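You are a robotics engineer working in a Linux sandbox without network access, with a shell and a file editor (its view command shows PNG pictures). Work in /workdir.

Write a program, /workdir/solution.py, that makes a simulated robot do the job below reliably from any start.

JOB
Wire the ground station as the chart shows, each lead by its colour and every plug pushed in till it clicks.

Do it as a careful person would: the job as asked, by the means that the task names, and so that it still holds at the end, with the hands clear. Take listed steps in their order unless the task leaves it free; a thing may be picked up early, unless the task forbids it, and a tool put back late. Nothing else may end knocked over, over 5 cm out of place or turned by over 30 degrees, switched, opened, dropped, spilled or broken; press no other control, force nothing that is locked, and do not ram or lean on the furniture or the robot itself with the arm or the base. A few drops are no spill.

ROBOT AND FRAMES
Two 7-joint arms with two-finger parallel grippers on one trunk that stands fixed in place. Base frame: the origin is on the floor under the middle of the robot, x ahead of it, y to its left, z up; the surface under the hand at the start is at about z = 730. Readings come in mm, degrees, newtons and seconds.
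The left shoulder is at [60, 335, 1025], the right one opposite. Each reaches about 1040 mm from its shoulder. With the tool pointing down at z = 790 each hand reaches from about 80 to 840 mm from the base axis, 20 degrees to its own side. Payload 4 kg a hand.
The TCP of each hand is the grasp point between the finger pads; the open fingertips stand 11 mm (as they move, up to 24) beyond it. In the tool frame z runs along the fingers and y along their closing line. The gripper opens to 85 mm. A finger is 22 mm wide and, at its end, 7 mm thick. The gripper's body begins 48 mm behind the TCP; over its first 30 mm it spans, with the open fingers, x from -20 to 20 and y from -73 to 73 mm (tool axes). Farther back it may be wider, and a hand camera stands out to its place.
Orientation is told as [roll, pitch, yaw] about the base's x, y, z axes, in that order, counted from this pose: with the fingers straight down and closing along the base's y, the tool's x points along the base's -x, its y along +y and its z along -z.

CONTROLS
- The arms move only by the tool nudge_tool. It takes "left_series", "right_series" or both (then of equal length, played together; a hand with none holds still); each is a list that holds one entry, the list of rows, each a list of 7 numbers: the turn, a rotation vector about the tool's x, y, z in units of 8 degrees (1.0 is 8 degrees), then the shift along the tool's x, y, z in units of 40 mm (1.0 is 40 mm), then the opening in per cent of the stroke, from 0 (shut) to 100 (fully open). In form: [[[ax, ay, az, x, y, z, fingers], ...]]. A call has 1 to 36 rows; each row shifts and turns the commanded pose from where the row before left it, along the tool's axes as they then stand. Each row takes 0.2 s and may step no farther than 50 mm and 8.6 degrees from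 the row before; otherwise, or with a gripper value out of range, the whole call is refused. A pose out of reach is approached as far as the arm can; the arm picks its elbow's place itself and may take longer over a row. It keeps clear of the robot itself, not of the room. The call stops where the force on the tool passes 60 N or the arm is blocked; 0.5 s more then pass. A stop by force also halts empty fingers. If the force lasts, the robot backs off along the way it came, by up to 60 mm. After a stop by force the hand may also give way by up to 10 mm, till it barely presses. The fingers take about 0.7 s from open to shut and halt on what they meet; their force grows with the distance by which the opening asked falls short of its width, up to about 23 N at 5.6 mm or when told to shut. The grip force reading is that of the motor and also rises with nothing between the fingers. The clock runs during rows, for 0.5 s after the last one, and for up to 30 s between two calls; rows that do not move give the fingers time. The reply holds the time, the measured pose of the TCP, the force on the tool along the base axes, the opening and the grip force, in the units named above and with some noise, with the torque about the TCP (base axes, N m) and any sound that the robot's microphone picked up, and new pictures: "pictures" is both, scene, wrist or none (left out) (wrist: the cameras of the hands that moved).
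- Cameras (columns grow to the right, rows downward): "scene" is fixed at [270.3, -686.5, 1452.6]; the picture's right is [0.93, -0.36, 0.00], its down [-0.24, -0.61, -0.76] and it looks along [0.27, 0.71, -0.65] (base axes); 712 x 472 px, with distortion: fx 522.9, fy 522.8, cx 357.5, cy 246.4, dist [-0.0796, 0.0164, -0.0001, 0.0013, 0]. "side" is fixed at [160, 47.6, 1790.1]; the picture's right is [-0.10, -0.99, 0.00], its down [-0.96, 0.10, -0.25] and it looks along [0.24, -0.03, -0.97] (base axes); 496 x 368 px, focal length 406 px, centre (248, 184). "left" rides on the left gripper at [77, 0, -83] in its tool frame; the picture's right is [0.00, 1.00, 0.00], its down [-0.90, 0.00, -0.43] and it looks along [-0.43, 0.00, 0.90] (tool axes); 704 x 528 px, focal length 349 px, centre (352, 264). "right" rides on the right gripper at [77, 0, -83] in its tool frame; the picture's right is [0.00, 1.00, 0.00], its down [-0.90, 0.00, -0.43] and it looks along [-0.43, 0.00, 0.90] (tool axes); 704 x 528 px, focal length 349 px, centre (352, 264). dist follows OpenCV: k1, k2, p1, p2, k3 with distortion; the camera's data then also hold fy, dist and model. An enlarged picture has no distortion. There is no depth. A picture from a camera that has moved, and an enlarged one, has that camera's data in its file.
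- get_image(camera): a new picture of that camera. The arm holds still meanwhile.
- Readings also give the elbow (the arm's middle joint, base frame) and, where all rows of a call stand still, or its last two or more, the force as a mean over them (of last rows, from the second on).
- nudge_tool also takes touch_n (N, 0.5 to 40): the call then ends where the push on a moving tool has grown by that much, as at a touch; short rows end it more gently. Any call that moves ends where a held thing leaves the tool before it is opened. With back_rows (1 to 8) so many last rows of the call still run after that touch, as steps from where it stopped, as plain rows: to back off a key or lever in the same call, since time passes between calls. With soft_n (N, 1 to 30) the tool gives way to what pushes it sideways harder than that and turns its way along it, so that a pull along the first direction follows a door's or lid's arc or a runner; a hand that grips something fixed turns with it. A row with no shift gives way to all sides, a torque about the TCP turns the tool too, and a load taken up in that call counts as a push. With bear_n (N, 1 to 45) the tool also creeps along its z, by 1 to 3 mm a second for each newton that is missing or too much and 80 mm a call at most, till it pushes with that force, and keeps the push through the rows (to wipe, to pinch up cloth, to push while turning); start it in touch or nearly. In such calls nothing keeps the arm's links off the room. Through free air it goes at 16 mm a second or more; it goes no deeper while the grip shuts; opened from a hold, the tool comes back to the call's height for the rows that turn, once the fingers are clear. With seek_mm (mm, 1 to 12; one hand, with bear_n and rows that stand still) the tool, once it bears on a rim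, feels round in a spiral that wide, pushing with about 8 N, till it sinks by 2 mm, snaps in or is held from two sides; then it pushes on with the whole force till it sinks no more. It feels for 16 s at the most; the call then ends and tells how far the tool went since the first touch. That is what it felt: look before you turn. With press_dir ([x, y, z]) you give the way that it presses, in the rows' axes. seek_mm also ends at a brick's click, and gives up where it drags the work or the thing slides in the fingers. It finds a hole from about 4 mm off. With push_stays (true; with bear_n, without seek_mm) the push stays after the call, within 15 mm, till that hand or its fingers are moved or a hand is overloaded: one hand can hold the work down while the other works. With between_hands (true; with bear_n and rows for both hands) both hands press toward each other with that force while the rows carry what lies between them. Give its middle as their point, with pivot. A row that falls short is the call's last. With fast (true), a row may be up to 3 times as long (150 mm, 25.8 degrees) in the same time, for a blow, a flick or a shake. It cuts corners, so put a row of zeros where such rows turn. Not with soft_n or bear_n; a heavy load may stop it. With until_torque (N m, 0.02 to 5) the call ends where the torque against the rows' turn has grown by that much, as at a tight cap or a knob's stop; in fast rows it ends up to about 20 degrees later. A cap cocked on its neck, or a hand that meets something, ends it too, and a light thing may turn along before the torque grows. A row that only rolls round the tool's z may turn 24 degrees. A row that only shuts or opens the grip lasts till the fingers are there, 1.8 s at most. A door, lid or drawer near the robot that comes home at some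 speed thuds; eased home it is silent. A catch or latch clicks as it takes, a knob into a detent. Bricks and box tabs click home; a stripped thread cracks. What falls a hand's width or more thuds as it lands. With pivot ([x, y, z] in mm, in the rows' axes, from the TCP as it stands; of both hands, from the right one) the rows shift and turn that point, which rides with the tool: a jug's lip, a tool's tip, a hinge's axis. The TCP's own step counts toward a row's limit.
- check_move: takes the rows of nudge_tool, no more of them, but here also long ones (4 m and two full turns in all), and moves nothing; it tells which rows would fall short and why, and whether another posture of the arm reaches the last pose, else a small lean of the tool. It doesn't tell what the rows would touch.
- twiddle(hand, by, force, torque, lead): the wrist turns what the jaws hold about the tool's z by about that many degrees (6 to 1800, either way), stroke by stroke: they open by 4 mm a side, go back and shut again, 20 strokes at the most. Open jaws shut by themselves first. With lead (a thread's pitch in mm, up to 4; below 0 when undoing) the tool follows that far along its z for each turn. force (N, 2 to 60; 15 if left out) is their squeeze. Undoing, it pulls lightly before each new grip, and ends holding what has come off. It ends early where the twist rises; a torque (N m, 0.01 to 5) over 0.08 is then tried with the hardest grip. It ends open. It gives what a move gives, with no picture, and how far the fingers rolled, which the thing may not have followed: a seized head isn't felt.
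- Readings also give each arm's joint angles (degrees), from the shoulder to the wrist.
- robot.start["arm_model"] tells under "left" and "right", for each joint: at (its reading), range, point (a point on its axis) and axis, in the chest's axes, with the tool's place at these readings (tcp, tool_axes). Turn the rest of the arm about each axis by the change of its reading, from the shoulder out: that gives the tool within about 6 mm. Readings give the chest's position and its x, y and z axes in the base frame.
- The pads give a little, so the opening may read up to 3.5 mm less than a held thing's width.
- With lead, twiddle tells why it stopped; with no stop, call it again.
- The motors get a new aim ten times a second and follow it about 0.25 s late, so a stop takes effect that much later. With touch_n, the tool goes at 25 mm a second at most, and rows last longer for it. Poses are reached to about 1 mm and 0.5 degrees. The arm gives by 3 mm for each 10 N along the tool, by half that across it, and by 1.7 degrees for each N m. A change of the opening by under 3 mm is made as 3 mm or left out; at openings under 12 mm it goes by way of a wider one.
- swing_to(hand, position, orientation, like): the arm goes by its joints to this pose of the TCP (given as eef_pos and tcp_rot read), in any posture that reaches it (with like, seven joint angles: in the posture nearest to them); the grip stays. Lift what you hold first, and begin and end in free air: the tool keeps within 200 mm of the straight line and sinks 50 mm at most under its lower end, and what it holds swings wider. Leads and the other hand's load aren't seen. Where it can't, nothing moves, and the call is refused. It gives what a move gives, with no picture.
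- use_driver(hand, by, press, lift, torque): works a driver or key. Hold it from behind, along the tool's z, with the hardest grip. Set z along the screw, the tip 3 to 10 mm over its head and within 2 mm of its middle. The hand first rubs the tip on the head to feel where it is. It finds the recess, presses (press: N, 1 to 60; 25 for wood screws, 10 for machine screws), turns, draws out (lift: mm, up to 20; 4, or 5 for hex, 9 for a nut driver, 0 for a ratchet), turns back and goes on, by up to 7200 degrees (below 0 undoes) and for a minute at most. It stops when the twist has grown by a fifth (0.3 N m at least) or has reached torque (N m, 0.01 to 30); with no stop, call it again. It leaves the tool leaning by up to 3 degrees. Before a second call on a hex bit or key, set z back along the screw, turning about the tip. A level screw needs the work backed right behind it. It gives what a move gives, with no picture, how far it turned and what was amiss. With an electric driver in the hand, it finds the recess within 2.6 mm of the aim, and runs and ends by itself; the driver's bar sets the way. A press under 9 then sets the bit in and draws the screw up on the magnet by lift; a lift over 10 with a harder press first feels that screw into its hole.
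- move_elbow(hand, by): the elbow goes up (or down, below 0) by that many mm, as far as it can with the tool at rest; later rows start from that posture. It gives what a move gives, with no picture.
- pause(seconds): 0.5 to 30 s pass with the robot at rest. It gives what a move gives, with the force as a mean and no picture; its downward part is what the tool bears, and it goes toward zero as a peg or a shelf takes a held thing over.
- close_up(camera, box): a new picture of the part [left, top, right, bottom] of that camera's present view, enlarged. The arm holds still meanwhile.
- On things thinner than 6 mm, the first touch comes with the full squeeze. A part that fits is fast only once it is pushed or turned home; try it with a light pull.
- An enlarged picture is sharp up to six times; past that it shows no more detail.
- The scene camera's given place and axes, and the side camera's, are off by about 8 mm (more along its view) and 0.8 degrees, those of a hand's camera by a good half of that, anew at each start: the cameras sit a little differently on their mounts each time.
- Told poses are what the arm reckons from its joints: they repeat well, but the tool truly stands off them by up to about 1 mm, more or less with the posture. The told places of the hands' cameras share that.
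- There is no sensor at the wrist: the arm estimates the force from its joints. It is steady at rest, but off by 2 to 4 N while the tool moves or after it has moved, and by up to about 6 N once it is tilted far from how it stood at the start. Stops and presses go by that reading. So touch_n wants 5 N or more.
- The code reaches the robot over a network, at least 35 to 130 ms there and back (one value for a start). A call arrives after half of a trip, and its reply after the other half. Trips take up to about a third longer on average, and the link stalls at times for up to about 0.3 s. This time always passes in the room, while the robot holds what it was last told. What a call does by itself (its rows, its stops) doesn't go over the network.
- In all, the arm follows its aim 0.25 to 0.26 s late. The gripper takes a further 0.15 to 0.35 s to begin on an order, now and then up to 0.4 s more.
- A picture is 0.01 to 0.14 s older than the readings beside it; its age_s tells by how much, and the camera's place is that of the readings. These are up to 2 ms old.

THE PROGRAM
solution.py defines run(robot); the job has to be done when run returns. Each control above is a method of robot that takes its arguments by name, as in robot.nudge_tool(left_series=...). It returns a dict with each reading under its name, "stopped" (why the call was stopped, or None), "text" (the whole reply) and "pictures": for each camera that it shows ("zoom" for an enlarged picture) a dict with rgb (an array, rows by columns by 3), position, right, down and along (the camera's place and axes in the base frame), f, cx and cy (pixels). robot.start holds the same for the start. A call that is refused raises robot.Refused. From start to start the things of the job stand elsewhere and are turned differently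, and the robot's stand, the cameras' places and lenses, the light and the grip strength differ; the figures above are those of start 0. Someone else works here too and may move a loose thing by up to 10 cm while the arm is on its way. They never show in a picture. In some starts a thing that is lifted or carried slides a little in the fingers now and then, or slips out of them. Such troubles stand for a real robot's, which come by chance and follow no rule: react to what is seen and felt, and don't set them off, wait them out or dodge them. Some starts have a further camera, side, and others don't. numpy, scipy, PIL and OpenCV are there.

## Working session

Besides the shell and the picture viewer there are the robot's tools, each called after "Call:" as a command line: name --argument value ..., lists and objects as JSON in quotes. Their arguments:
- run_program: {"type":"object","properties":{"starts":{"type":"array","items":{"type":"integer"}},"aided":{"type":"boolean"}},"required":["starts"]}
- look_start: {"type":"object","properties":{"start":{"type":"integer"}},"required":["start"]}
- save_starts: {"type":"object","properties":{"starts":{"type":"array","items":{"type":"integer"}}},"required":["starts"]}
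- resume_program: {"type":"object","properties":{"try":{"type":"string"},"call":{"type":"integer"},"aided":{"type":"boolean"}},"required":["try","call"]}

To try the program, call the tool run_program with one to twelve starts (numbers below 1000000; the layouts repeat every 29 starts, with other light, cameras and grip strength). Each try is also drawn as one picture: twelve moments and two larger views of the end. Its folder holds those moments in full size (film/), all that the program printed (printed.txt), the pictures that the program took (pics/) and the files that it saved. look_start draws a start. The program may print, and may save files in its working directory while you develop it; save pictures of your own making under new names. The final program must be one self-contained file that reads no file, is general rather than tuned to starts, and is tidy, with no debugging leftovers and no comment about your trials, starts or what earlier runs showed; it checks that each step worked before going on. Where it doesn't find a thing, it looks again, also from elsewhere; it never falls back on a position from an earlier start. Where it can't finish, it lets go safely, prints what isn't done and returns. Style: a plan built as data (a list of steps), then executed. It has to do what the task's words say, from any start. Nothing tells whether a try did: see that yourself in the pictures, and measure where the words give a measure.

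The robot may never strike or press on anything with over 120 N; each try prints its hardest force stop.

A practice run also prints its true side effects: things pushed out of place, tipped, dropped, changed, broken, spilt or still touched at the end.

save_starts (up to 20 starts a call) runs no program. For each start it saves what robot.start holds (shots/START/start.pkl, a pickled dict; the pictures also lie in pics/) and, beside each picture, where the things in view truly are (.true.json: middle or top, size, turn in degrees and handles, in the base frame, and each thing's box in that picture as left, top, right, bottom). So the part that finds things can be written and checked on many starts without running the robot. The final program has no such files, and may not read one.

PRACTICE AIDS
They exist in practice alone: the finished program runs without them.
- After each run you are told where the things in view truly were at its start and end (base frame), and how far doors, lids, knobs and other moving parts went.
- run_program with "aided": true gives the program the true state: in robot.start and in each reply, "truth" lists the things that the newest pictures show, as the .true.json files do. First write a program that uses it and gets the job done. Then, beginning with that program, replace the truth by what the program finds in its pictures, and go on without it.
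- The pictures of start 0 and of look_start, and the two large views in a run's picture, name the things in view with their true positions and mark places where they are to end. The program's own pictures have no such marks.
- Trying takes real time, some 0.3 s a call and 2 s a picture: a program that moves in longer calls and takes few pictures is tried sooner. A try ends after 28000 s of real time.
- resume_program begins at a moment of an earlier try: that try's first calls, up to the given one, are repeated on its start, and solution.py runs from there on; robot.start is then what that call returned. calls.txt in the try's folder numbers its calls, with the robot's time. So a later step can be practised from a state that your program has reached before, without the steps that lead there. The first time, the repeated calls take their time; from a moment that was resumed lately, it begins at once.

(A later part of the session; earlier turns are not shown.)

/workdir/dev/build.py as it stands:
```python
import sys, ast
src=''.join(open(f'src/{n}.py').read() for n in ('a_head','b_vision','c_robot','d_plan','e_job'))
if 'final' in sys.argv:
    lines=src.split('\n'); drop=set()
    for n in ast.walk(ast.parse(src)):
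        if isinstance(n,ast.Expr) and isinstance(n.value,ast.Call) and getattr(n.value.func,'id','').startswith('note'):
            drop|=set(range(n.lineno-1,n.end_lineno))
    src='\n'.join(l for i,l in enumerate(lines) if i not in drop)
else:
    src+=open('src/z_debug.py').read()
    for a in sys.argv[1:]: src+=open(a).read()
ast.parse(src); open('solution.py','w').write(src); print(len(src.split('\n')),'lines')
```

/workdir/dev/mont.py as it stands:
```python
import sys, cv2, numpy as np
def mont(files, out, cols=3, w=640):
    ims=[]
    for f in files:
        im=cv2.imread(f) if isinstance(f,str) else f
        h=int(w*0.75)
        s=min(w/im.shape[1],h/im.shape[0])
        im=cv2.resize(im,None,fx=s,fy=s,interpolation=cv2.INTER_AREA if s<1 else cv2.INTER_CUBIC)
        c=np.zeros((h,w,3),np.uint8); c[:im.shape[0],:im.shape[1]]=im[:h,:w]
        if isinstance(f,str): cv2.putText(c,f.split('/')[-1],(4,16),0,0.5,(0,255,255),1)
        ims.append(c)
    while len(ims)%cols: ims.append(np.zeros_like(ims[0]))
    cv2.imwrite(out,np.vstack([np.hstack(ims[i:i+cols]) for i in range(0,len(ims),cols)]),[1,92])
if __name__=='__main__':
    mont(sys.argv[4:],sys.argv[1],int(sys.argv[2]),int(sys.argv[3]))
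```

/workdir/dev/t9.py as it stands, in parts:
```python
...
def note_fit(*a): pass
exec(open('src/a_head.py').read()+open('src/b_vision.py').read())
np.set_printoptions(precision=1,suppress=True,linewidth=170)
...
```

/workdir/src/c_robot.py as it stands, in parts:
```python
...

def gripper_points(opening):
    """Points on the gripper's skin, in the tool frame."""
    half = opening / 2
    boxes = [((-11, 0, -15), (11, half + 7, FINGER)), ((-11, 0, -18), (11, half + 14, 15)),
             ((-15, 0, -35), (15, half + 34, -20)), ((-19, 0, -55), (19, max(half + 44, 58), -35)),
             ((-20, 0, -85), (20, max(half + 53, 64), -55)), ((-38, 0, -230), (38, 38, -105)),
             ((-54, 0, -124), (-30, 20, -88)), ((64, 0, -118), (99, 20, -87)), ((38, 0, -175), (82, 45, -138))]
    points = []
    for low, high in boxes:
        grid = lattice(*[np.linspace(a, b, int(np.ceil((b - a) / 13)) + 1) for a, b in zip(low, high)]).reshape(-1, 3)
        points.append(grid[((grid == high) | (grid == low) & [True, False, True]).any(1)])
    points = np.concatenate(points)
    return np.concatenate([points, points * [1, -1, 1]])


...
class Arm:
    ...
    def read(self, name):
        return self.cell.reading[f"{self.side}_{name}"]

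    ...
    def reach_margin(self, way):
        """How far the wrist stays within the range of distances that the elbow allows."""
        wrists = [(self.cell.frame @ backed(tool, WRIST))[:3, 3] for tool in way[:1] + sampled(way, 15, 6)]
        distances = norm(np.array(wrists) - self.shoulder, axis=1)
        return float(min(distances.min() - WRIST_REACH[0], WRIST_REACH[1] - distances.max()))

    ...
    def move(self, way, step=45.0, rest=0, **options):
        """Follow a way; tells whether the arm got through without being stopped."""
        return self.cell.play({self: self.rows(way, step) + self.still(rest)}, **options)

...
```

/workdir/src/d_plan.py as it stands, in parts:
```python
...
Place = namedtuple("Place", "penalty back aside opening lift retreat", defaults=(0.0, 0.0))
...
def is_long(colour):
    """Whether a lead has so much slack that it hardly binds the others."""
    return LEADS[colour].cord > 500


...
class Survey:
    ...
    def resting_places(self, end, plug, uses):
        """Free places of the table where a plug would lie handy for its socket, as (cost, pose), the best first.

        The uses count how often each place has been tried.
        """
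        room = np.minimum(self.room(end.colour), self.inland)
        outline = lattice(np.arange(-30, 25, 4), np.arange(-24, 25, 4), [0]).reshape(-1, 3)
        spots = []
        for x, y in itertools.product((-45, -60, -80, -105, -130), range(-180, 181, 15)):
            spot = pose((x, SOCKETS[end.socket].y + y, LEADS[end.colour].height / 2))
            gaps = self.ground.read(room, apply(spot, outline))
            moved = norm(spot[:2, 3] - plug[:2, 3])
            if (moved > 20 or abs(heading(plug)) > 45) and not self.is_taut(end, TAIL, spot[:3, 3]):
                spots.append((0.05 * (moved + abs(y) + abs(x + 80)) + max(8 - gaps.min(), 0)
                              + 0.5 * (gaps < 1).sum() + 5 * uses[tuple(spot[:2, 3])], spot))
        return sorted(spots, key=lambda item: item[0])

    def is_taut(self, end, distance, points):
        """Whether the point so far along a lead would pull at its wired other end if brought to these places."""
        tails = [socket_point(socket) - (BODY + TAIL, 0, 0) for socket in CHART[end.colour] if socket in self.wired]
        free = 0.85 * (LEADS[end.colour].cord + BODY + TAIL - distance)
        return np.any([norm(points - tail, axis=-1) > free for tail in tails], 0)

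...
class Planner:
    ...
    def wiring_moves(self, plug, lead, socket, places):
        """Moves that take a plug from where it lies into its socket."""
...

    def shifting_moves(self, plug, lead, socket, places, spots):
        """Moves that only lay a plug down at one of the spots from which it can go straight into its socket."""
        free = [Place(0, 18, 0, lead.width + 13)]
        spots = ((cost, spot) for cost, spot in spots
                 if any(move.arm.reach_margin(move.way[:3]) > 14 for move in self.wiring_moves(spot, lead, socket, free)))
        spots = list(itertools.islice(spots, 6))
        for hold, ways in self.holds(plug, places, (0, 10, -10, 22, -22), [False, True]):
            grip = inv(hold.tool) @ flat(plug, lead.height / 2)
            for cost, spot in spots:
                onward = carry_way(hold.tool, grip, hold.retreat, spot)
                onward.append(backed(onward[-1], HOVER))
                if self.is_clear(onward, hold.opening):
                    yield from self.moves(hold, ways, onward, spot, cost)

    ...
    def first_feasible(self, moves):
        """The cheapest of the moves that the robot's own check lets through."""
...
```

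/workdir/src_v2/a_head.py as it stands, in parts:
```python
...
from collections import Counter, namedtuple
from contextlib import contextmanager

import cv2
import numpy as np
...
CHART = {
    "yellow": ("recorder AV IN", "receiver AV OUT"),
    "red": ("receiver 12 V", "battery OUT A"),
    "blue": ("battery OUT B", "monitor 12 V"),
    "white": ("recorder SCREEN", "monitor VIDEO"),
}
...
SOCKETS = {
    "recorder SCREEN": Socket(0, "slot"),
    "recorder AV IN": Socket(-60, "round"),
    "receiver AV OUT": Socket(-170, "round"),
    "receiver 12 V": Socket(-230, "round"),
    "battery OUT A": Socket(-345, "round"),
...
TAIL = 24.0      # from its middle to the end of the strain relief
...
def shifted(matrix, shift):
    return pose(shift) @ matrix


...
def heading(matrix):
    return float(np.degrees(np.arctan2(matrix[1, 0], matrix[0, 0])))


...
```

View /tmp/m.png

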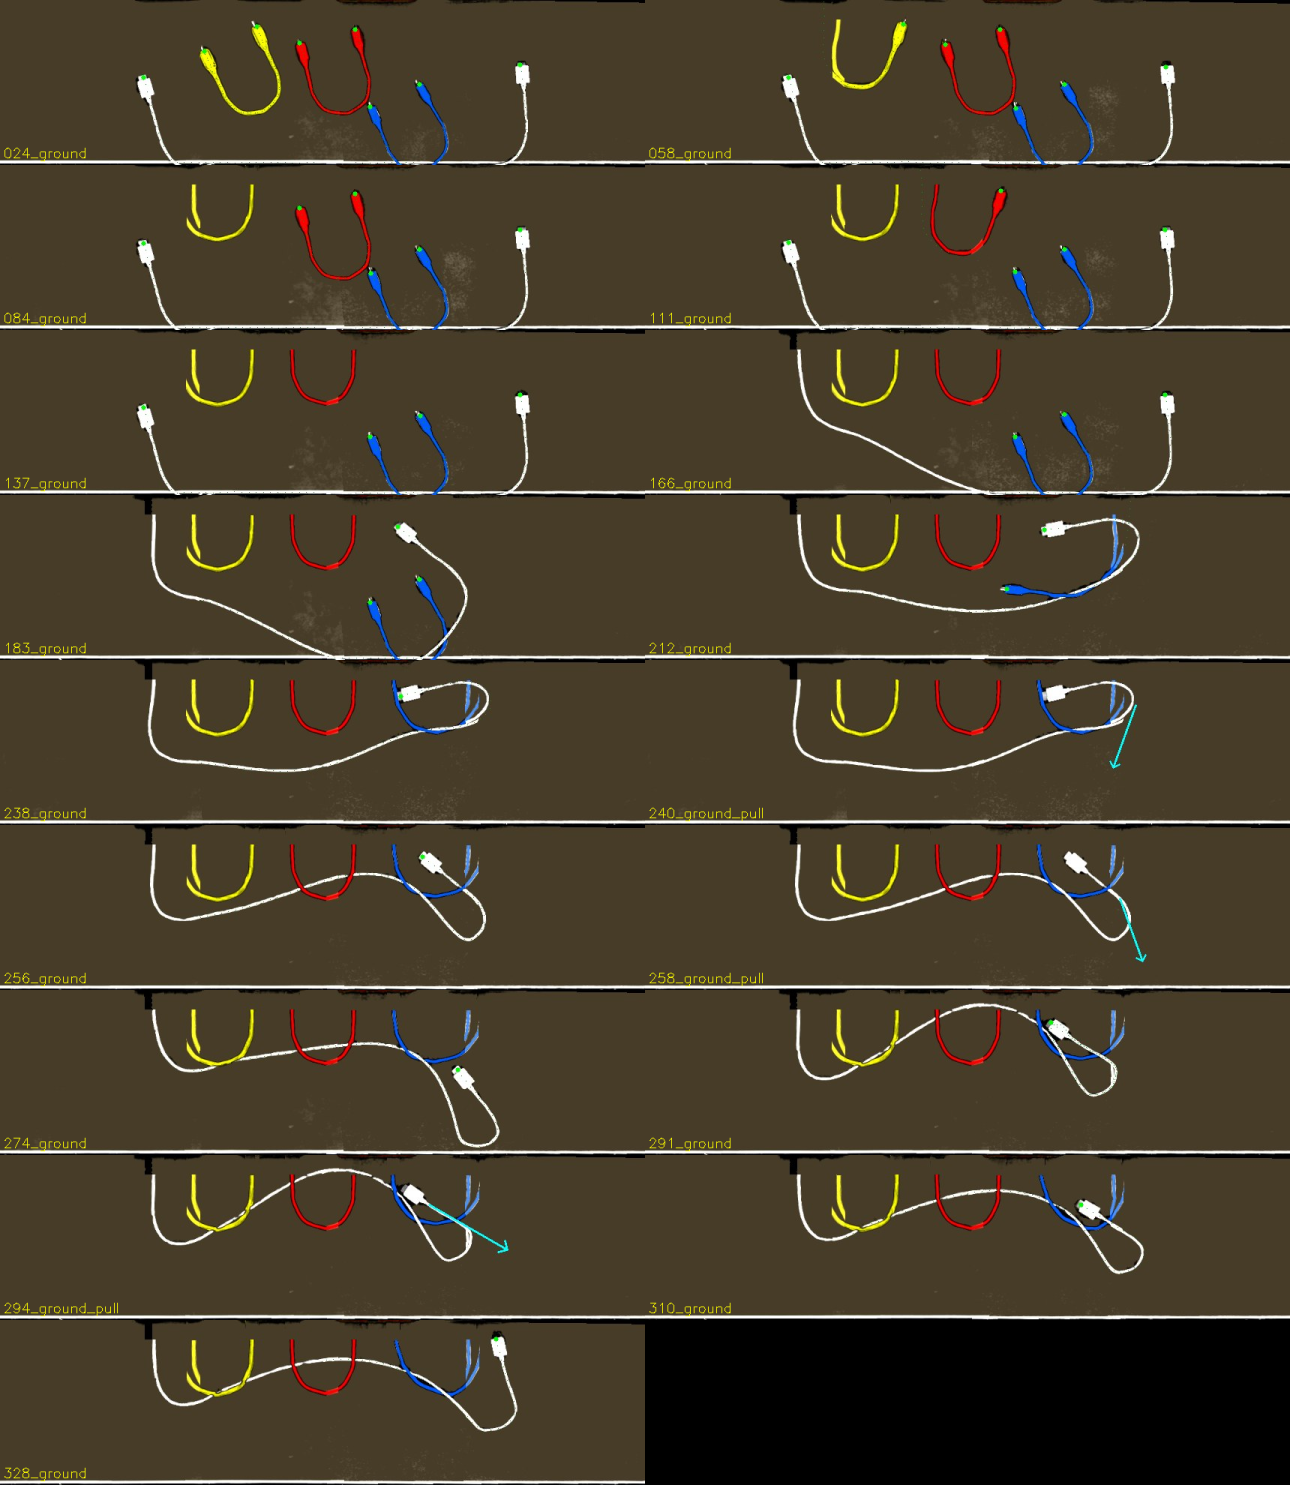

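```bash
cd /workdir; python3 - <<'E'
def sub(f,a,b,n=1):
    s=open(f).read(); assert s.count(a)>=1,(f,a); s=s.replace(a,b) if n==0 else s.replace(a,b,n); open(f,'w').write(s)
sub('src/d_plan.py','''    def shifting_moves(self, plug, lead, socket, places, spots):
        """Moves that only lay a plug down at one of the spots from which it can go straight into its socket."""
        free = [Place(0, 18, 0, lead.width + 13)]
        spots = ((cost, spot) for cost, spot in spots
                 if any(move.arm.reach_margin(move.way[:3]) > 14 for move in self.wiring_moves(spot, lead, socket, free)))
        spots = list(itertools.islice(spots, 6))
        for hold''','''    def is_handy(self, spot, lead, socket):
        """Whether a plug can go straight into its socket from a spot, even if it comes to lie a little short."""
        free = [Place(0, 18, 0, lead.width + 13)]
        return self.first_feasible(self.wiring_moves(shifted(spot, (-8, 0, 0)), lead, socket, free)) is not None

    def shifting_moves(self, plug, lead, socket, places, spots):
        """Moves that only lay a plug down at one of the first handy spots."""
        spots = list(itertools.islice(((cost, spot) for cost, spot in spots if self.is_handy(spot, lead, socket)), 4))
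        for hold''')
sub('src/d_plan.py','''        spots = []
        for x, y in itertools.product((-45, -60, -80, -105, -130), range(-180, 181, 15)):''','''        spans = [[SOCKETS[socket].y for socket in CHART[other]] for other in CHART
                 if other != end.colour and not is_long(other)]
        spots = []
        for x, y in itertools.product((-36, -48, -62, -80, -105, -130), range(-150, 151, 15)):''')
sub('src/d_plan.py','''            if (moved > 20 or abs(heading(plug)) > 45) and not self.is_taut(end, TAIL, spot[:3, 3]):
                spots.append((0.05 * (moved + abs(y) + abs(x + 80)) + max(8 - gaps.min(), 0)
                              + 0.5 * (gaps < 1).sum() + 5 * uses[tuple(spot[:2, 3])], spot))
''','''            shaded = any(right - 25 < spot[1, 3] < left + 25 for left, right in spans)
            if (moved > 10 or abs(heading(plug)) > 30) and not self.is_taut(end, TAIL, spot[:3, 3]):
                spots.append((0.05 * (moved + abs(y) + abs(x + 70)) + max(8 - gaps.min(), 0) + 0.5 * (gaps < 1).sum()
                              + 8 * shaded + 4 * uses[tuple(spot[:2, 3])], spot))
''')
sub('src/c_robot.py','''def gripper_points(opening):''','''@lru_cache
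def gripper_points(opening):''')
sub('src/a_head.py','''from contextlib import contextmanager
''','''from contextlib import contextmanager
from functools import lru_cache
''')
E
python3 --version; sed -n '/^\[2[0-9][0-9]/p' runs/013_start24/log.txt | grep -B14 -A3 "sits badly" | cut -c1-200; cat runs/013_start3/calls.txt | sed -n '180,192p' | cut -c1-150;  cat runs/013_start1/calls.txt | sed -n '158,168p' | cut -c1-150
```

```text
Python 3.13.15
180 304.4 s nudge_tool
181 304.5 s close_up
182 307.5 s nudge_tool
183 307.6 s get_image
184 307.7 s get_image
185 310.1 s nudge_tool
186 310.2 s get_image
187 310.4 s get_image
188 317.2 s nudge_tool
189 317.3 s close_up
190 322.8 s nudge_tool
191 322.9 s check_move
192 323.0 s check_move
158 274.2 s nudge_tool
159 279.1 s nudge_tool
160 279.2 s close_up
161 283.0 s nudge_tool
162 283.0 s get_image
163 283.1 s get_image
164 285.5 s nudge_tool
165 285.5 s get_image
166 285.6 s get_image
167 292.9 s nudge_tool
168 292.9 s close_up
```

```bash
cd /workdir; grep -B14 -A12 "sits badly" runs/013_start24/log.txt | grep -v "  text" | cut -c1-200
```

```text
[ 89   163] press 20 [ 0.   0.5 -1.2] [-9.7 -2.4  2. ]
[ 90   165] WIRED battery OUT A True
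[ 94   171] seat battery OUT A 13.92 [ 4.   4.   4.   4.1  4.1  4.1  4.1  4.1  4.2  4.1  5.9  6.6  7.2  7.9 11.5 13.1 13.5 13.9 14.3 14.2 14.4 14.3 13.7 13.6]
[ 94   171] gap battery OUT A -1.25 [611.0, -145.0, 770.0]
[ 94   171] STEP wire_next_plug
[100   176] ends [('y', ' AV IN', 203, {'r': 256}), ('y', 'AV OUT', 283, {'r': 57}), ('r', 'r 12 V', 52, {}), ('w', 'SCREEN', 6, {}), ('w', ' VIDEO', 4, {})] -> monitor VIDEO
[102   186] inspect white [-141.5 -569.7    7.6] [  0.    0.6 -10.2] score 0.99 share 0.88 err [-0.6  0.3  1.8] -0 tilt 90
[102   186] places [(0.0, 18.0, 0.0, 34.0, 0.0, 0.0), (1.8, 15.0, 0.0, 34.0, 0.0, 0.0)]
[103   186] check right every row is in reach
[103   186] move right lean -28.00 yaw -10.23 cost 20.35 open 34 None
[106   192] hover white [-141.5 -569.8    7.1] [ -0.6  -0.2 -10.1] score 0.00 share 0.97 err [-0.6  0.1  1.3] -0 tilt 90
[108   197] down [ 1.  -0.9  0.1] 20.90 29.50
[110   206] held white [ -37.9 -609.3   26.1] [-0.  -4.  -0.1] score 0.00 share 0.75 err [-1.  -0.4  1.3] -0 tilt 93
[110   206]   grip change [-0.8  0.3 -0.1] [-0.  -4.2 -0. ] socket [ 0.   0.1 -0.1]
[113   212] PRINT wire_next_plug: the white plug sits badly in the fingers
[113   212] STEP wire_next_plug
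[119   219] ends [('y', ' AV IN', 203, {'r': 256}), ('y', 'AV OUT', 283, {'r': 57}), ('r', 'r 12 V', 52, {}), ('w', 'SCREEN', 6, {}), ('w', ' VIDEO', 5, {})] -> recorder SCREEN
[121   226] inspect white [-111.3   55.1    7. ] [ 0.2  0.4 17.3] score 0.96 share 0.78 err [-0.9 -0.1  1.2] -1 tilt 90
[121   226] places [(0.0, 18.0, 0.0, 34.0, 0.0, 0.0), (1.8, 15.0, 0.0, 34.0, 0.0, 0.0)]
[122   226] check left every row is in reach
[122   226] move left lean -25.00 yaw 17.28 cost -1.25 open 34 None
[125   233] hover white [-111.1   55.5    7.2] [ 0.2 -1.5 17.7] score 0.00 share 1.00 err [-0.7  0.2  1.4] -0 tilt 90
[127   237] down [ 0.4  1.  -0.2] 20.90 29.20
[129   246] held white [-36.   -0.6  28. ] [ 0.1 -0.   0.6] score 0.00 share 0.78 err [0.5 0.3 1.2] 1 tilt 89
[129   246]   grip change [ 1.  -0.2 -0.4] [-0.   0.2  0.3] socket [0.  0.1 0.4]
[133   250]   reply stopped in row 4 (left hand): the force on the tool changed by as much as was asked; the commanded pose now li 
[133   250] touch [ 8.6 -0.2 -0.6] [-2.2 -1.1 -0.4]
```

```bash
cd /workdir; python3 dev/build.py
```

```text
1605 lines
```

Call:
run_program --starts '[3,1,14,0,28,22,26,27,12,8,25,7]' --aided true

```text
start 3: the program ran to its end; ended at 1352 s after 1632 calls; force stops 0; side effects: none; picture: runs/014_start3/film.png
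truly, at the start (base frame, mm): yellow lead middle [343.0, 146.0, 733.0]; yellow plug middle [435.0, 139.0, 736.0], turned -125.0 degrees; yellow plug middle [380.0, 61.0, 736.0], turned -125.0 degrees; red lead middle [320.0, -106.0, 733.0]; red plug middle [365.0, -28.0, 736.0], turned -62.0 degrees; red plug middle [410.0, -111.0, 736.0], turned -62.0 degrees; blue lead middle [241.0, -247.0, 734.0]; blue plug middle [309.0, -182.0, 737.0], turned -79.0 degrees; blue plug middle [327.0, -284.0, 736.0], turned -80.0 degrees; white lead middle [271.0, -55.0, 733.0]; white plug middle [414.0, 258.0, 736.0], turned -93.0 degrees; white plug middle [386.0, -371.0, 736.0], turned -92.0 degrees
truly, at the end (base frame, mm): yellow lead middle [385.0, 135.0, 763.0]; yellow plug middle [463.0, 190.0, 770.0], turned -90.0 degrees; yellow plug middle [463.0, 80.0, 770.0], turned -90.0 degrees; red lead middle [386.0, -37.0, 763.0]; red plug middle [461.0, 20.0, 770.0], turned -90.0 degrees; red plug middle [461.0, -95.0, 770.0], turned -90.0 degrees; blue lead middle [390.0, -225.0, 750.0]; blue plug middle [461.0, -155.0, 770.0], turned -89.0 degrees; blue plug middle [461.0, -289.0, 770.0], turned -91.0 degrees; white lead middle [365.0, -53.0, 739.0]; white plug middle [460.0, 250.0, 770.0], turned -90.0 degrees; white plug middle [398.0, -239.0, 738.0], turned -46.0 degrees
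wire_next_plug: the right hand did not get where it was sent
wire_next_plug: the right hand did not get where it was sent
Not done, no plug is home at: monitor VIDEO

start 1: the program ran to its end; ended at 935 s after 446 calls; force stops 0; side effects: none; picture: runs/014_start1/film.png
truly, at the start (base frame, mm): yellow lead middle [374.0, 80.0, 733.0]; yellow plug middle [426.0, 156.0, 736.0], turned -65.0 degrees; yellow plug middle [466.0, 70.0, 736.0], turned -65.0 degrees; red lead middle [374.0, -67.0, 733.0]; red plug middle [437.0, -2.0, 736.0], turned -75.0 degrees; red plug middle [461.0, -94.0, 736.0], turned -75.0 degrees; blue lead middle [282.0, -197.0, 733.0]; blue plug middle [334.0, -122.0, 736.0], turned -69.0 degrees; blue plug middle [372.0, -203.0, 736.0], turned -59.0 degrees; white lead middle [265.0, -72.0, 708.0]; white plug middle [377.0, 259.0, 736.0], turned -74.0 degrees; white plug middle [400.0, -369.0, 736.0], turned -85.0 degrees
truly, at the end (base frame, mm): yellow lead middle [435.0, 135.0, 763.0]; yellow plug middle [513.0, 190.0, 770.0], turned -90.0 degrees; yellow plug middle [513.0, 80.0, 770.0], turned -90.0 degrees; red lead middle [436.0, -37.0, 761.0]; red plug middle [511.0, 20.0, 770.0], turned -90.0 degrees; red plug middle [511.0, -95.0, 770.0], turned -90.0 degrees; blue lead middle [437.0, -226.0, 754.0]; blue plug middle [511.0, -156.0, 770.0], turned -88.0 degrees; blue plug middle [511.0, -290.0, 769.0], turned -90.0 degrees; white lead middle [434.0, -50.0, 743.0]; white plug middle [510.0, 250.0, 770.0], turned -90.0 degrees; white plug middle [510.0, -360.0, 770.0], turned -90.0 degrees
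All leads are wired.

start 14: the program ran to its end; ended at 593 s after 320 calls; force stops 0; side effects: none; picture: runs/014_start14/film.png
truly, at the start (base frame, mm): yellow lead middle [349.0, 156.0, 733.0]; yellow plug middle [442.0, 155.0, 736.0], turned -122.0 degrees; yellow plug middle [392.0, 74.0, 736.0], turned -122.0 degrees; red lead middle [341.0, -52.0, 733.0]; red plug middle [409.0, 8.0, 736.0], turned -80.0 degrees; red plug middle [425.0, -86.0, 736.0], turned -80.0 degrees; blue lead middle [303.0, -193.0, 733.0]; blue plug middle [387.0, -149.0, 736.0], turned -96.0 degrees; blue plug middle [376.0, -253.0, 736.0], turned -96.0 degrees; white lead middle [249.0, -28.0, 649.0]; white plug middle [339.0, 279.0, 740.0], turned -62.0 degrees; white plug middle [358.0, -323.0, 740.0], turned -111.0 degrees; wiring chart middle [793.0, -85.0, 863.0], turned -103.0 degrees
truly, at the end (base frame, mm): yellow lead middle [435.0, 135.0, 763.0]; yellow plug middle [513.0, 190.0, 770.0], turned -90.0 degrees; yellow plug middle [513.0, 80.0, 770.0], turned -90.0 degrees; red lead middle [436.0, -37.0, 763.0]; red plug middle [511.0, 20.0, 770.0], turned -90.0 degrees; red plug middle [511.0, -95.0, 770.0], turned -90.0 degrees; blue lead middle [436.0, -223.0, 761.0]; blue plug middle [511.0, -155.0, 770.0], turned -90.0 degrees; blue plug middle [511.0, -290.0, 770.0], turned -90.0 degrees; white lead middle [377.0, -67.0, 740.0]; white plug middle [510.0, 250.0, 770.0], turned -89.0 degrees; white plug middle [511.0, -360.0, 770.0], turned -90.0 degrees
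wire_next_plug: the white plug sits badly in the fingers
All leads are wired.

start 0: the program ran to its end; ended at 587 s after 326 calls; force stops 0; side effects: none; picture: runs/014_start0/film.png
truly, at the start (base frame, mm): yellow lead middle [346.0, 42.0, 733.0]; yellow plug middle [437.0, 58.0, 736.0], turned -111.0 degrees; yellow plug middle [403.0, -30.0, 736.0], turned -111.0 degrees; red lead middle [343.0, -30.0, 734.0]; red plug middle [421.0, 17.0, 736.0], turned -90.0 degrees; red plug middle [419.0, -78.0, 736.0], turned -91.0 degrees; blue lead middle [336.0, -245.0, 733.0]; blue plug middle [392.0, -169.0, 736.0], turned -70.0 degrees; blue plug middle [428.0, -267.0, 736.0], turned -70.0 degrees; white lead middle [323.0, 89.0, 733.0]; white plug middle [457.0, 404.0, 736.0], turned -90.0 degrees; white plug middle [454.0, -226.0, 736.0], turned -92.0 degrees; wiring chart middle [810.0, 24.0, 863.0], turned -88.0 degrees
truly, at the end (base frame, mm): yellow lead middle [462.0, 157.0, 755.0]; yellow plug middle [513.0, 80.0, 770.0], turned -90.0 degrees; yellow plug middle [513.0, 190.0, 770.0], turned -90.0 degrees; red lead middle [436.0, -37.0, 762.0]; red plug middle [511.0, 20.0, 770.0], turned -90.0 degrees; red plug middle [511.0, -95.0, 770.0], turned -90.0 degrees; blue lead middle [436.0, -223.0, 761.0]; blue plug middle [511.0, -155.0, 770.0], turned -90.0 degrees; blue plug middle [511.0, -290.0, 770.0], turned -89.0 degrees; white lead middle [361.0, -48.0, 739.0]; white plug middle [510.0, 250.0, 770.0], turned -90.0 degrees; white plug middle [511.0, -360.0, 770.0], turned -90.0 degrees
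All leads are wired.

start 28: the program ran to its end; ended at 429 s after 244 calls; force stops 0; side effects: none; picture: runs/014_start28/film.png
truly, at the start (base frame, mm): yellow lead middle [320.0, 132.0, 733.0]; yellow plug middle [392.0, 183.0, 736.0], turned -88.0 degrees; yellow plug middle [407.0, 91.0, 736.0], turned -88.0 degrees; red lead middle [279.0, -40.0, 736.0]; red plug middle [329.0, 33.0, 737.0], turned -69.0 degrees; red plug middle [371.0, -53.0, 736.0], turned -68.0 degrees; blue lead middle [325.0, -181.0, 733.0]; blue plug middle [418.0, -166.0, 736.0], turned -115.0 degrees; blue plug middle [374.0, -261.0, 736.0], turned -115.0 degrees; white lead middle [291.0, -5.0, 732.0]; white plug middle [424.0, 309.0, 736.0], turned -86.0 degrees; white plug middle [424.0, -321.0, 736.0], turned -90.0 degrees; wiring chart middle [746.0, 64.0, 863.0], turned -92.0 degrees
truly, at the end (base frame, mm): yellow lead middle [385.0, 135.0, 763.0]; yellow plug middle [463.0, 190.0, 770.0], turned -90.0 degrees; yellow plug middle [463.0, 80.0, 770.0], turned -90.0 degrees; red lead middle [386.0, -37.0, 762.0]; red plug middle [461.0, 20.0, 770.0], turned -90.0 degrees; red plug middle [461.0, -95.0, 770.0], turned -90.0 degrees; blue lead middle [386.0, -223.0, 761.0]; blue plug middle [461.0, -155.0, 770.0], turned -90.0 degrees; blue plug middle [461.0, -290.0, 770.0], turned -90.0 degrees; white lead middle [322.0, -39.0, 740.0]; white plug middle [460.0, 250.0, 771.0], turned -90.0 degrees; white plug middle [461.0, -360.0, 770.0], turned -90.0 degrees
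All leads are wired.

start 22: the program ran to its end; ended at 468 s after 297 calls; force stops 0; side effects: none; picture: runs/014_start22/film.png
truly, at the start (base frame, mm): yellow lead middle [307.0, 165.0, 733.0]; yellow plug middle [369.0, 234.0, 736.0], turned -73.0 degrees; yellow plug middle [397.0, 143.0, 736.0], turned -73.0 degrees; red lead middle [344.0, 2.0, 733.0]; red plug middle [390.0, 80.0, 736.0], turned -63.0 degrees; red plug middle [434.0, -4.0, 736.0], turned -62.0 degrees; blue lead middle [284.0, -201.0, 733.0]; blue plug middle [353.0, -136.0, 736.0], turned -80.0 degrees; blue plug middle [371.0, -239.0, 736.0], turned -80.0 degrees; white lead middle [218.0, -5.0, 713.0]; white plug middle [405.0, 289.0, 736.0], turned -94.0 degrees; white plug middle [301.0, -332.0, 736.0], turned -98.0 degrees; wiring chart middle [732.0, 49.0, 863.0], turned -73.0 degrees
truly, at the end (base frame, mm): yellow lead middle [385.0, 185.0, 763.0]; yellow plug middle [463.0, 240.0, 770.0], turned -90.0 degrees; yellow plug middle [463.0, 130.0, 770.0], turned -90.0 degrees; red lead middle [386.0, 12.0, 762.0]; red plug middle [461.0, 70.0, 770.0], turned -90.0 degrees; red plug middle [461.0, -45.0, 770.0], turned -90.0 degrees; blue lead middle [386.0, -173.0, 761.0]; blue plug middle [461.0, -105.0, 770.0], turned -90.0 degrees; blue plug middle [461.0, -240.0, 770.0], turned -89.0 degrees; white lead middle [307.0, 0.0, 740.0]; white plug middle [460.0, 300.0, 770.0], turned -89.0 degrees; white plug middle [461.0, -310.0, 770.0], turned -90.0 degrees
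All leads are wired.

start 26: the program ran to its end; ended at 482 s after 294 calls; force stops 0; side effects: none; picture: runs/014_start26/film.png
truly, at the start (base frame, mm): yellow lead middle [293.0, 264.0, 733.0]; yellow plug middle [372.0, 311.0, 736.0], turned -90.0 degrees; yellow plug middle [372.0, 216.0, 736.0], turned -90.0 degrees; red lead middle [299.0, 19.0, 733.0]; red plug middle [352.0, 92.0, 736.0], turned -68.0 degrees; red plug middle [388.0, 4.0, 736.0], turned -67.0 degrees; blue lead middle [246.0, -118.0, 733.0]; blue plug middle [330.0, -74.0, 736.0], turned -96.0 degrees; blue plug middle [319.0, -179.0, 736.0], turned -96.0 degrees; white lead middle [301.0, 87.0, 737.0]; white plug middle [371.0, 429.0, 736.0], turned -137.0 degrees; white plug middle [366.0, -223.0, 736.0], turned -111.0 degrees; wiring chart middle [748.0, 86.0, 863.0], turned -105.0 degrees
truly, at the end (base frame, mm): yellow lead middle [385.0, 235.0, 760.0]; yellow plug middle [463.0, 290.0, 769.0], turned -90.0 degrees; yellow plug middle [463.0, 180.0, 770.0], turned -90.0 degrees; red lead middle [385.0, 63.0, 764.0]; red plug middle [461.0, 120.0, 770.0], turned -90.0 degrees; red plug middle [461.0, 5.0, 770.0], turned -90.0 degrees; blue lead middle [386.0, -123.0, 762.0]; blue plug middle [461.0, -55.0, 770.0], turned -90.0 degrees; blue plug middle [461.0, -190.0, 770.0], turned -89.0 degrees; white lead middle [309.0, 29.0, 745.0]; white plug middle [460.0, 350.0, 770.0], turned 90.0 degrees; white plug middle [460.0, -260.0, 770.0], turned -90.0 degrees
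All leads are wired.

start 27: the program ran to its end; ended at 508 s after 283 calls; force stops 0; side effects: none; picture: runs/014_start27/film.png
truly, at the start (base frame, mm): yellow lead middle [289.0, 223.0, 733.0]; yellow plug middle [352.0, 293.0, 736.0], turned -71.0 degrees; yellow plug middle [377.0, 201.0, 736.0], turned -72.0 degrees; red lead middle [304.0, 93.0, 733.0]; red plug middle [390.0, 122.0, 736.0], turned -103.0 degrees; red plug middle [369.0, 29.0, 736.0], turned -103.0 degrees; blue lead middle [232.0, -62.0, 736.0]; blue plug middle [315.0, -18.0, 737.0], turned -97.0 degrees; blue plug middle [305.0, -123.0, 737.0], turned -96.0 degrees; white lead middle [254.0, 41.0, 732.0]; white plug middle [415.0, 342.0, 736.0], turned -93.0 degrees; white plug middle [371.0, -287.0, 736.0], turned -94.0 degrees; wiring chart middle [691.0, 227.0, 863.0], turned -87.0 degrees
truly, at the end (base frame, mm): yellow lead middle [385.0, 235.0, 761.0]; yellow plug middle [463.0, 290.0, 770.0], turned -90.0 degrees; yellow plug middle [463.0, 180.0, 770.0], turned -90.0 degrees; red lead middle [386.0, 62.0, 764.0]; red plug middle [461.0, 120.0, 770.0], turned -90.0 degrees; red plug middle [461.0, 5.0, 770.0], turned -90.0 degrees; blue lead middle [385.0, -123.0, 762.0]; blue plug middle [461.0, -55.0, 771.0], turned -90.0 degrees; blue plug middle [461.0, -190.0, 770.0], turned -90.0 degrees; white lead middle [306.0, 45.0, 740.0]; white plug middle [460.0, 350.0, 770.0], turned -90.0 degrees; white plug middle [460.0, -260.0, 770.0], turned -90.0 degrees
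All leads are wired.

start 12: the program ran to its end; ended at 508 s after 298 calls; force stops 0; side effects: none; picture: runs/014_start12/film.png
truly, at the start (base frame, mm): yellow lead middle [435.0, 124.0, 733.0]; yellow plug middle [483.0, 202.0, 736.0], turned -63.0 degrees; yellow plug middle [527.0, 118.0, 736.0], turned -62.0 degrees; red lead middle [468.0, 18.0, 733.0]; red plug middle [555.0, 41.0, 736.0], turned -107.0 degrees; red plug middle [528.0, -50.0, 736.0], turned -107.0 degrees; blue lead middle [384.0, -179.0, 733.0]; blue plug middle [478.0, -167.0, 736.0], turned -117.0 degrees; blue plug middle [431.0, -261.0, 736.0], turned -117.0 degrees; white lead middle [400.0, 46.0, 730.0]; white plug middle [395.0, 377.0, 736.0], turned -77.0 degrees; white plug middle [534.0, -237.0, 736.0], turned -77.0 degrees
truly, at the end (base frame, mm): yellow lead middle [535.0, 135.0, 763.0]; yellow plug middle [613.0, 190.0, 770.0], turned -90.0 degrees; yellow plug middle [613.0, 80.0, 770.0], turned -90.0 degrees; red lead middle [536.0, -37.0, 762.0]; red plug middle [611.0, 20.0, 770.0], turned -90.0 degrees; red plug middle [611.0, -95.0, 770.0], turned -90.0 degrees; blue lead middle [543.0, -234.0, 762.0]; blue plug middle [611.0, -155.0, 770.0], turned -90.0 degrees; blue plug middle [611.0, -290.0, 770.0], turned -90.0 degrees; white lead middle [534.0, -49.0, 748.0]; white plug middle [610.0, 250.0, 770.0], turned -90.0 degrees; white plug middle [611.0, -360.0, 770.0], turned -90.0 degrees
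All leads are wired.

start 8: the program ran to its end; ended at 453 s after 266 calls; force stops 0; side effects: none; picture: runs/014_start8/film.png
truly, at the start (base frame, mm): yellow lead middle [393.0, 247.0, 733.0]; yellow plug middle [478.0, 282.0, 736.0], turned -99.0 degrees; yellow plug middle [464.0, 188.0, 736.0], turned -99.0 degrees; red lead middle [411.0, 48.0, 733.0]; red plug middle [486.0, 108.0, 736.0], turned -79.0 degrees; red plug middle [488.0, 1.0, 737.0], turned -87.0 degrees; blue lead middle [423.0, -39.0, 734.0]; blue plug middle [516.0, -35.0, 736.0], turned -121.0 degrees; blue plug middle [464.0, -124.0, 736.0], turned -122.0 degrees; white lead middle [309.0, 40.0, 690.0]; white plug middle [408.0, 360.0, 737.0], turned -76.0 degrees; white plug middle [471.0, -262.0, 736.0], turned -104.0 degrees; wiring chart middle [794.0, 214.0, 863.0], turned -92.0 degrees
truly, at the end (base frame, mm): yellow lead middle [485.0, 236.0, 763.0]; yellow plug middle [563.0, 290.0, 770.0], turned -90.0 degrees; yellow plug middle [563.0, 180.0, 770.0], turned -90.0 degrees; red lead middle [487.0, 66.0, 757.0]; red plug middle [560.0, 120.0, 770.0], turned -88.0 degrees; red plug middle [561.0, 5.0, 770.0], turned -90.0 degrees; blue lead middle [486.0, -122.0, 760.0]; blue plug middle [561.0, -55.0, 769.0], turned -90.0 degrees; blue plug middle [561.0, -190.0, 770.0], turned -91.0 degrees; white lead middle [407.0, 41.0, 739.0]; white plug middle [560.0, 350.0, 770.0], turned -90.0 degrees; white plug middle [561.0, -260.0, 770.0], turned -90.0 degrees
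All leads are wired.

start 25: the program ran to its end; ended at 462 s after 258 calls; force stops 0; side effects: none; picture: runs/014_start25/film.png
truly, at the start (base frame, mm): yellow lead middle [435.0, 123.0, 733.0]; yellow plug middle [511.0, 170.0, 736.0], turned -91.0 degrees; yellow plug middle [517.0, 75.0, 736.0], turned -92.0 degrees; red lead middle [454.0, 128.0, 736.0]; red plug middle [554.0, 125.0, 736.0], turned -118.0 degrees; red plug middle [480.0, 45.0, 737.0], turned -125.0 degrees; blue lead middle [433.0, -21.0, 733.0]; blue plug middle [528.0, -19.0, 736.0], turned -123.0 degrees; blue plug middle [471.0, -108.0, 736.0], turned -123.0 degrees; white lead middle [382.0, 77.0, 730.0]; white plug middle [469.0, 407.0, 736.0], turned -82.0 degrees; white plug middle [553.0, -217.0, 736.0], turned -82.0 degrees
truly, at the end (base frame, mm): yellow lead middle [535.0, 235.0, 761.0]; yellow plug middle [613.0, 290.0, 770.0], turned -90.0 degrees; yellow plug middle [613.0, 180.0, 770.0], turned -90.0 degrees; red lead middle [536.0, 63.0, 762.0]; red plug middle [611.0, 120.0, 770.0], turned -90.0 degrees; red plug middle [611.0, 5.0, 770.0], turned -90.0 degrees; blue lead middle [536.0, -122.0, 762.0]; blue plug middle [611.0, -55.0, 770.0], turned -90.0 degrees; blue plug middle [611.0, -190.0, 770.0], turned -90.0 degrees; white lead middle [456.0, 52.0, 740.0]; white plug middle [610.0, 350.0, 771.0], turned -90.0 degrees; white plug middle [610.0, -259.0, 770.0], turned -90.0 degrees
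All leads are wired.

start 7: the program ran to its end; ended at 402 s after 244 calls; force stops 0; side effects: none; picture: runs/014_start7/film.png
truly, at the start (base frame, mm): yellow lead middle [495.0, 192.0, 733.0]; yellow plug middle [581.0, 227.0, 736.0], turned -99.0 degrees; yellow plug middle [566.0, 133.0, 736.0], turned -99.0 degrees; red lead middle [476.0, -8.0, 733.0]; red plug middle [534.0, 61.0, 736.0], turned -72.0 degrees; red plug middle [564.0, -29.0, 736.0], turned -72.0 degrees; blue lead middle [424.0, -206.0, 733.0]; blue plug middle [508.0, -163.0, 736.0], turned -96.0 degrees; blue plug middle [496.0, -267.0, 736.0], turned -96.0 degrees; white lead middle [391.0, -20.0, 732.0]; white plug middle [514.0, 298.0, 736.0], turned -89.0 degrees; white plug middle [530.0, -332.0, 736.0], turned -88.0 degrees
truly, at the end (base frame, mm): yellow lead middle [535.0, 135.0, 763.0]; yellow plug middle [613.0, 190.0, 770.0], turned -90.0 degrees; yellow plug middle [613.0, 80.0, 770.0], turned -90.0 degrees; red lead middle [536.0, -37.0, 763.0]; red plug middle [611.0, 20.0, 771.0], turned -90.0 degrees; red plug middle [611.0, -95.0, 770.0], turned -90.0 degrees; blue lead middle [536.0, -222.0, 761.0]; blue plug middle [611.0, -155.0, 770.0], turned -90.0 degrees; blue plug middle [611.0, -290.0, 770.0], turned -90.0 degrees; white lead middle [459.0, -44.0, 740.0]; white plug middle [610.0, 250.0, 771.0], turned -90.0 degrees; white plug middle [611.0, -360.0, 770.0], turned -90.0 degrees
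All leads are wired.
```

```bash
cd /workdir; awk '/-> monitor VIDEO/{f=1} f' runs/014_start3/log.txt | grep "check" | sed 's/.*check //; s/row [0-9, ]* (/(/; s/; short by.*//' | sort | uniq -c | sort -rn | head -20; awk '/-> monitor VIDEO/{f=1} f' runs/014_start3/log.txt | grep -v "check\|  text\|seat\|inspect\|hover" | cut -c1-160 | head -50
```

```text
    525 left left hand would fall short: (row 3: the arm would meet the other arm
    317 left left hand would fall short: (row 3: the arm would meet the robot's body
    208 left left hand would fall short: (row 4: the arm would meet the other arm
     59 left every row is in reach
     14 right every row is in reach
      4 left left hand would fall short: (row 3: joint 6, 7 at its end (1 is at the shoulder)
      2 [1631  1350] STEP check_socket monitor VIDEO
      1 [1631  1350] STEP check_socket recorder SCREEN
      1 [1631  1350] STEP check_socket recorder AV IN
      1 [1631  1350] STEP check_socket receiver AV OUT
      1 [1631  1350] STEP check_socket receiver 12 V
      1 [1631  1350] STEP check_socket monitor 12 V
      1 [1631  1350] STEP check_socket battery OUT B
      1 [1631  1350] STEP check_socket battery OUT A
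      1 [1629  1348] STEP check_socket monitor 12 V
      1 [1627  1346] STEP check_socket battery OUT B
      1 [1625  1341] STEP check_socket battery OUT A
      1 [1623  1340] STEP check_socket receiver 12 V
      1 [1621  1337] STEP check_socket receiver AV OUT
      1 [1619  1335] STEP check_socket recorder AV IN
[174   279] ends [('b', ' OUT B', 19, {'w': 211}), ('b', 'r 12 V', 20, {'w': 107}), ('w', ' VIDEO', 17, {'b': 325})] -> monitor VIDEO
[176   286] places [(0.0, 18.0, 0.0, 34.0, 0.0, 0.0), (1.8, 15.0, 0.0, 34.0, 0.0, 0.0)]
[211   291] move left lean -35.00 yaw 0.00 cost 25.01 open 34 None
[229   291] move left lean -35.00 yaw 0.00 cost 24.82 open 34 None
[245   291] move left lean -35.00 yaw 0.00 cost 24.64 open 34 None
[264   291] move left lean -35.00 yaw 0.00 cost 24.45 open 34 None
[265   291] move right lean 0.00 yaw -1.50 cost 6.54 open 22 [-7.8 44.3  0. ]
[269   328]   reply stopped in row 6 (right hand): the force on the tool changed by as much as was asked; the commanded pose now l 
[269   328] pinch at [ 0.4 -0.8 -2. ]
[272   331] pinched 8.80
[273   334] pulled 8.80 [-7.4 44.3  0.9]
[281   344] ends [('b', ' OUT B', 19, {'w': 199}), ('b', 'r 12 V', 20, {'w': 118}), ('w', ' VIDEO', 17, {'b': 323})] -> battery OUT B
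[283   351] places [(0.0, 18.0, 0.0, 26.0, 0.0, 0.0), (1.8, 15.0, 0.0, 26.0, 0.0, 0.0)]
[285   358] move left lean -25.00 yaw 10.37 cost 4.25 open 26 None
[290   372] down [ 0.5 -0.3 -0. ] 13.20 40.60
[292   381] held blue [ -38.  -405.2   27.8] [-0.  -0.   0.1] score 0.00 share 0.78 err [ 1.  -0.8  0.6] 0 tilt 90
[292   381]   grip change [0.5 0.2 0. ] [-0.2  0.1  0.2] socket [ 0.   0.2 -0.4]
[296   387]   reply stopped in row 8 (left hand): the force on the tool changed by as much as was asked; the commanded pose now li 
[296   387] touch [ 6.1  0.2 -0. ] [-1.5  0.5  0. ]
[297   388]   reply  snap
[297   388] press 20 [-1.   0.4 -0.3] [-15.4   6.8   1.3]
[299   391] WIRED battery OUT B True
[303   400] gap battery OUT B -1.25 [461.0, -155.0, 770.0]
[303   400] STEP wire_next_plug
[309   406] ends [('b', 'r 12 V', 12, {'w': 106}), ('w', ' VIDEO', 17, {'b': 313})] -> monitor 12 V
[311   414] places [(0.0, 18.0, 0.0, 26.0, 0.0, 0.0), (1.8, 15.0, 0.0, 26.0, 0.0, 0.0)]
[313   419] move left lean -30.00 yaw -55.46 cost 14.72 open 26 None
[318   431] down [ 0.  -0.4 -0.3] 13.20 40.70
[320   439] held blue [ -38.2 -540.7   25.9] [ 0.8 -0.4 -0.2] score 0.00 share 0.68 err [-0.  -1.4  0.7] -0 tilt 90
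[320   439]   grip change [-1.2 -0.6  0.2] [ 0.5 -0.3 -0.2] socket [ 0.  -0.1 -0.4]
[324   445]   reply stopped in row 8 (left hand): the force on the tool changed by as much as was asked; the commanded pose now li 
[324   445] touch [ 7.2  0.3 -0.8] [ 0.1 -0.8 -0.6]
[325   447]   reply  snap
[325   447] press 20 [ 0.1  0.6 -1.2] [-15.5   4.1   2.1]
[327   450] WIRED monitor 12 V True
[331   459] gap monitor 12 V -1.25 [461.0, -290.0, 770.0]
[331   459] STEP wire_next_plug
[337   465] ends [('w', ' VIDEO', -3, {'b': 372})] -> monitor VIDEO
[339   470] places [(0.0, 18.0, 0.0, 34.0, 0.0, 0.0), (1.8, 15.0, 0.0, 34.0, 0.0, 0.0)]
[415   477] move left lean -40.00 yaw 0.00 cost 23.19 open 34 None
[416   477] move left lean -40.00 yaw 0.00 cost 23.19 open 34 None
[419   477] move left lean -35.00 yaw 0.00 cost 24.64 open 34 None
[420   477] move left lean -40.00 yaw 0.00 cost 23.01 open 34 None
[421   477] move right lean -10.00 yaw 19.44 cost 21.15 open 34 [ -62. -490.    6.]
[426   514] down [-0.  -0.1 -0.5] 21.20 41.30
[435   534] ends [('w', ' VIDEO', -3, {'r': 462, 'b': 369})] -> monitor VIDEO
[437   540] places [(0.4, 18.0, 0.0, 34.0, 0.0, 0.0), (1.8, 15.0, 0.0, 34.0, 0.0, 0.0)]
[462   545] move left lean -35.00 yaw 0.00 cost 25.01 open 34 None
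[498   545] move left lean -35.00 yaw 0.00 cost 24.82 open 34 None
[505   545] move left lean -40.00 yaw 0.00 cost 23.19 open 34 None
```

```bash
cd /workdir; awk '/-> monitor VIDEO/{f=1} f' runs/014_start28/log.txt | grep -v "  text\|seat" | cut -c1-200 | head -22; echo; awk '/-> monitor VIDEO/{f=1} f' runs/014_start3/log.txt | grep "check" | sed -n '1,14p' | cut -c1-220
```

```text
[181   317] ends [('w', 'SCREEN', 6, {}), ('w', ' VIDEO', 4, {})] -> monitor VIDEO
[183   323] inspect white [ -50.8 -570.7    7.1] [-0.   0.4  0. ] score 1.00 share 1.00 err [-1.6  0.4  1.2] -0 tilt 90
[183   323] places [(0.0, 18.0, 0.0, 34.0, 0.0, 0.0), (1.8, 15.0, 0.0, 34.0, 0.0, 0.0)]
[185   329] check left every row is in reach
[185   329] move left lean -35.00 yaw 0.00 cost 20.80 open 34 None
[188   336] hover white [ -50.5 -570.8    6.7] [0.8 0.7 0.1] score 0.00 share 0.98 err [-1.2  0.4  0.9] 0 tilt 90
[190   340] down [-1.  -0.6  0.1] 20.80 34.00
[192   347] held white [ -38.6 -610.5   23.8] [-0.3 -0.4 -0.1] score 0.00 share 0.58 err [-3.4 -0.4  1. ] -0 tilt 91
[192   347]   grip change [-2.1 -0.2  0.5] [ 0.2 -0.5 -0.1] socket [ 0.   0.1 -0. ]
[196   352]   reply stopped in row 5 (left hand): the force on the tool changed by as much as was asked; the commanded pose now li 
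[196   352] touch [ 9.9  0.8 -0.9] [-1.6  0.6  0.3]
[197   354]   reply  snap
[197   354] press 20 [ 1.1  0.6 -1.3] [-15.4   5.    2.5]
[199   356] WIRED monitor VIDEO True
[203   369] gap monitor VIDEO -0.50 [461.0, -360.0, 770.0]
[203   369] STEP wire_next_plug
[209   375] ends [('w', 'SCREEN', -3, {})] -> recorder SCREEN
[211   380] inspect white [-50.6  58.7   6.8] [-0.1  0.6  4. ] score 0.96 share 0.86 err [-0.9 -0.2  0.9] -0 tilt 90
[211   380] places [(0.0, 18.0, 0.0, 34.0, 0.0, 0.0), (1.8, 15.0, 0.0, 34.0, 0.0, 0.0)]
[212   380] check left every row is in reach
[212   380] move left lean -16.00 yaw 4.02 cost 2.03 open 34 None
[215   387] hover white [-50.6  58.8   6.7] [-0.  -1.9  4.2] score 0.00 share 1.00 err [-0.9 -0.1  0.8] 0 tilt 90

[178   291] check left left hand would fall short: row 3, 4, 5, 6, 7, 8, 9, 10, 11, 12 (row 3: the arm would meet the other arm; short by 114.0 mm and 4.0 degrees; another posture of the arm reaches the last pose)
[179   291] check left left hand would fall short: row 3, 4, 5, 6, 7, 8, 9, 10, 11, 12 (row 3: the arm would meet the robot's body; short by 242.0 mm and 10.0 degrees; another posture of the arm reaches the last pose)
[180   291] check left left hand would fall short: row 4, 5, 6, 7, 8, 9, 10, 11, 12 (row 4: the arm would meet the other arm; short by 163.0 mm and 0.0 degrees; another posture of the arm reaches the last pose)
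[181   291] check left left hand would fall short: row 4, 5, 6, 7, 8, 9, 10, 11, 12 (row 4: the arm would meet the other arm; short by 160.0 mm and 0.0 degrees; another posture of the arm reaches the last pose)
[182   291] check left left hand would fall short: row 3, 4, 5, 6, 7, 8, 9, 10, 11, 12 (row 3: the arm would meet the robot's body; short by 239.0 mm and 10.0 degrees; another posture of the arm reaches the last pose)
[183   291] check left left hand would fall short: row 4, 5, 6, 7, 8, 9, 10, 11, 12 (row 4: the arm would meet the other arm; short by 160.0 mm and 0.0 degrees; another posture of the arm reaches the last pose)
[184   291] check left left hand would fall short: row 3, 4, 5, 6, 7, 8, 9, 10, 11, 12 (row 3: the arm would meet the other arm; short by 109.0 mm and 4.0 degrees; another posture of the arm reaches the last pose)
[185   291] check left left hand would fall short: row 4, 5, 6, 7, 8 (row 4: the arm would meet the other arm; short by 120.0 mm and 0.0 degrees; another posture of the arm reaches the last pose)
[186   291] check left left hand would fall short: row 3, 4, 5, 6, 7, 8, 9, 10, 11, 12 (row 3: the arm would meet the other arm; short by 126.0 mm and 5.0 degrees; another posture of the arm reaches the last pose)
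[187   291] check left left hand would fall short: row 3, 4, 5, 6, 7 (row 3: the arm would meet the other arm; short by 94.0 mm and 3.0 degrees; another posture of the arm reaches the last pose)
[188   291] check left left hand would fall short: row 4, 5, 6, 7, 8, 9, 10, 11, 12 (row 4: the arm would meet the other arm; short by 147.0 mm and 0.0 degrees; another posture of the arm reaches the last pose)
[189   291] check left left hand would fall short: row 4, 5, 6, 7, 8, 9, 10, 11, 12 (row 4: the arm would meet the other arm; short by 122.0 mm and 0.0 degrees; another posture of the arm reaches the last pose)
[190   291] check left left hand would fall short: row 3, 4, 5, 6, 7, 8, 9, 10, 11, 12 (row 3: the arm would meet the robot's body; short by 227.0 mm and 10.0 degrees; another posture of the arm reaches the last pose)
[191   291] check left left hand would fall short: row 4, 5, 6, 7, 8 (row 4: the arm would meet the other arm; short by 82.0 mm and 0.0 degrees; another posture of the arm reaches the last pose)
```

```bash
cd /workdir; ls runs/014_start3/film | head -20; python3 dev/mont.py /tmp/m.png 2 712 start0/pics/000_scene.png start0/pics/000_side.png runs/014_start28/film/$(ls runs/014_start28/film | sed -n 9p) runs/014_start28/film/$(ls runs/014_start28/film | tail -1)
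```

```text
00_0s.png
01_44s.png
02_90s.png
03_158s.png
04_225s.png
05_324s.png
06_450s.png
07_621s.png
08_810s.png
09_998s.png
10_1170s.png
11_1352s.png
```

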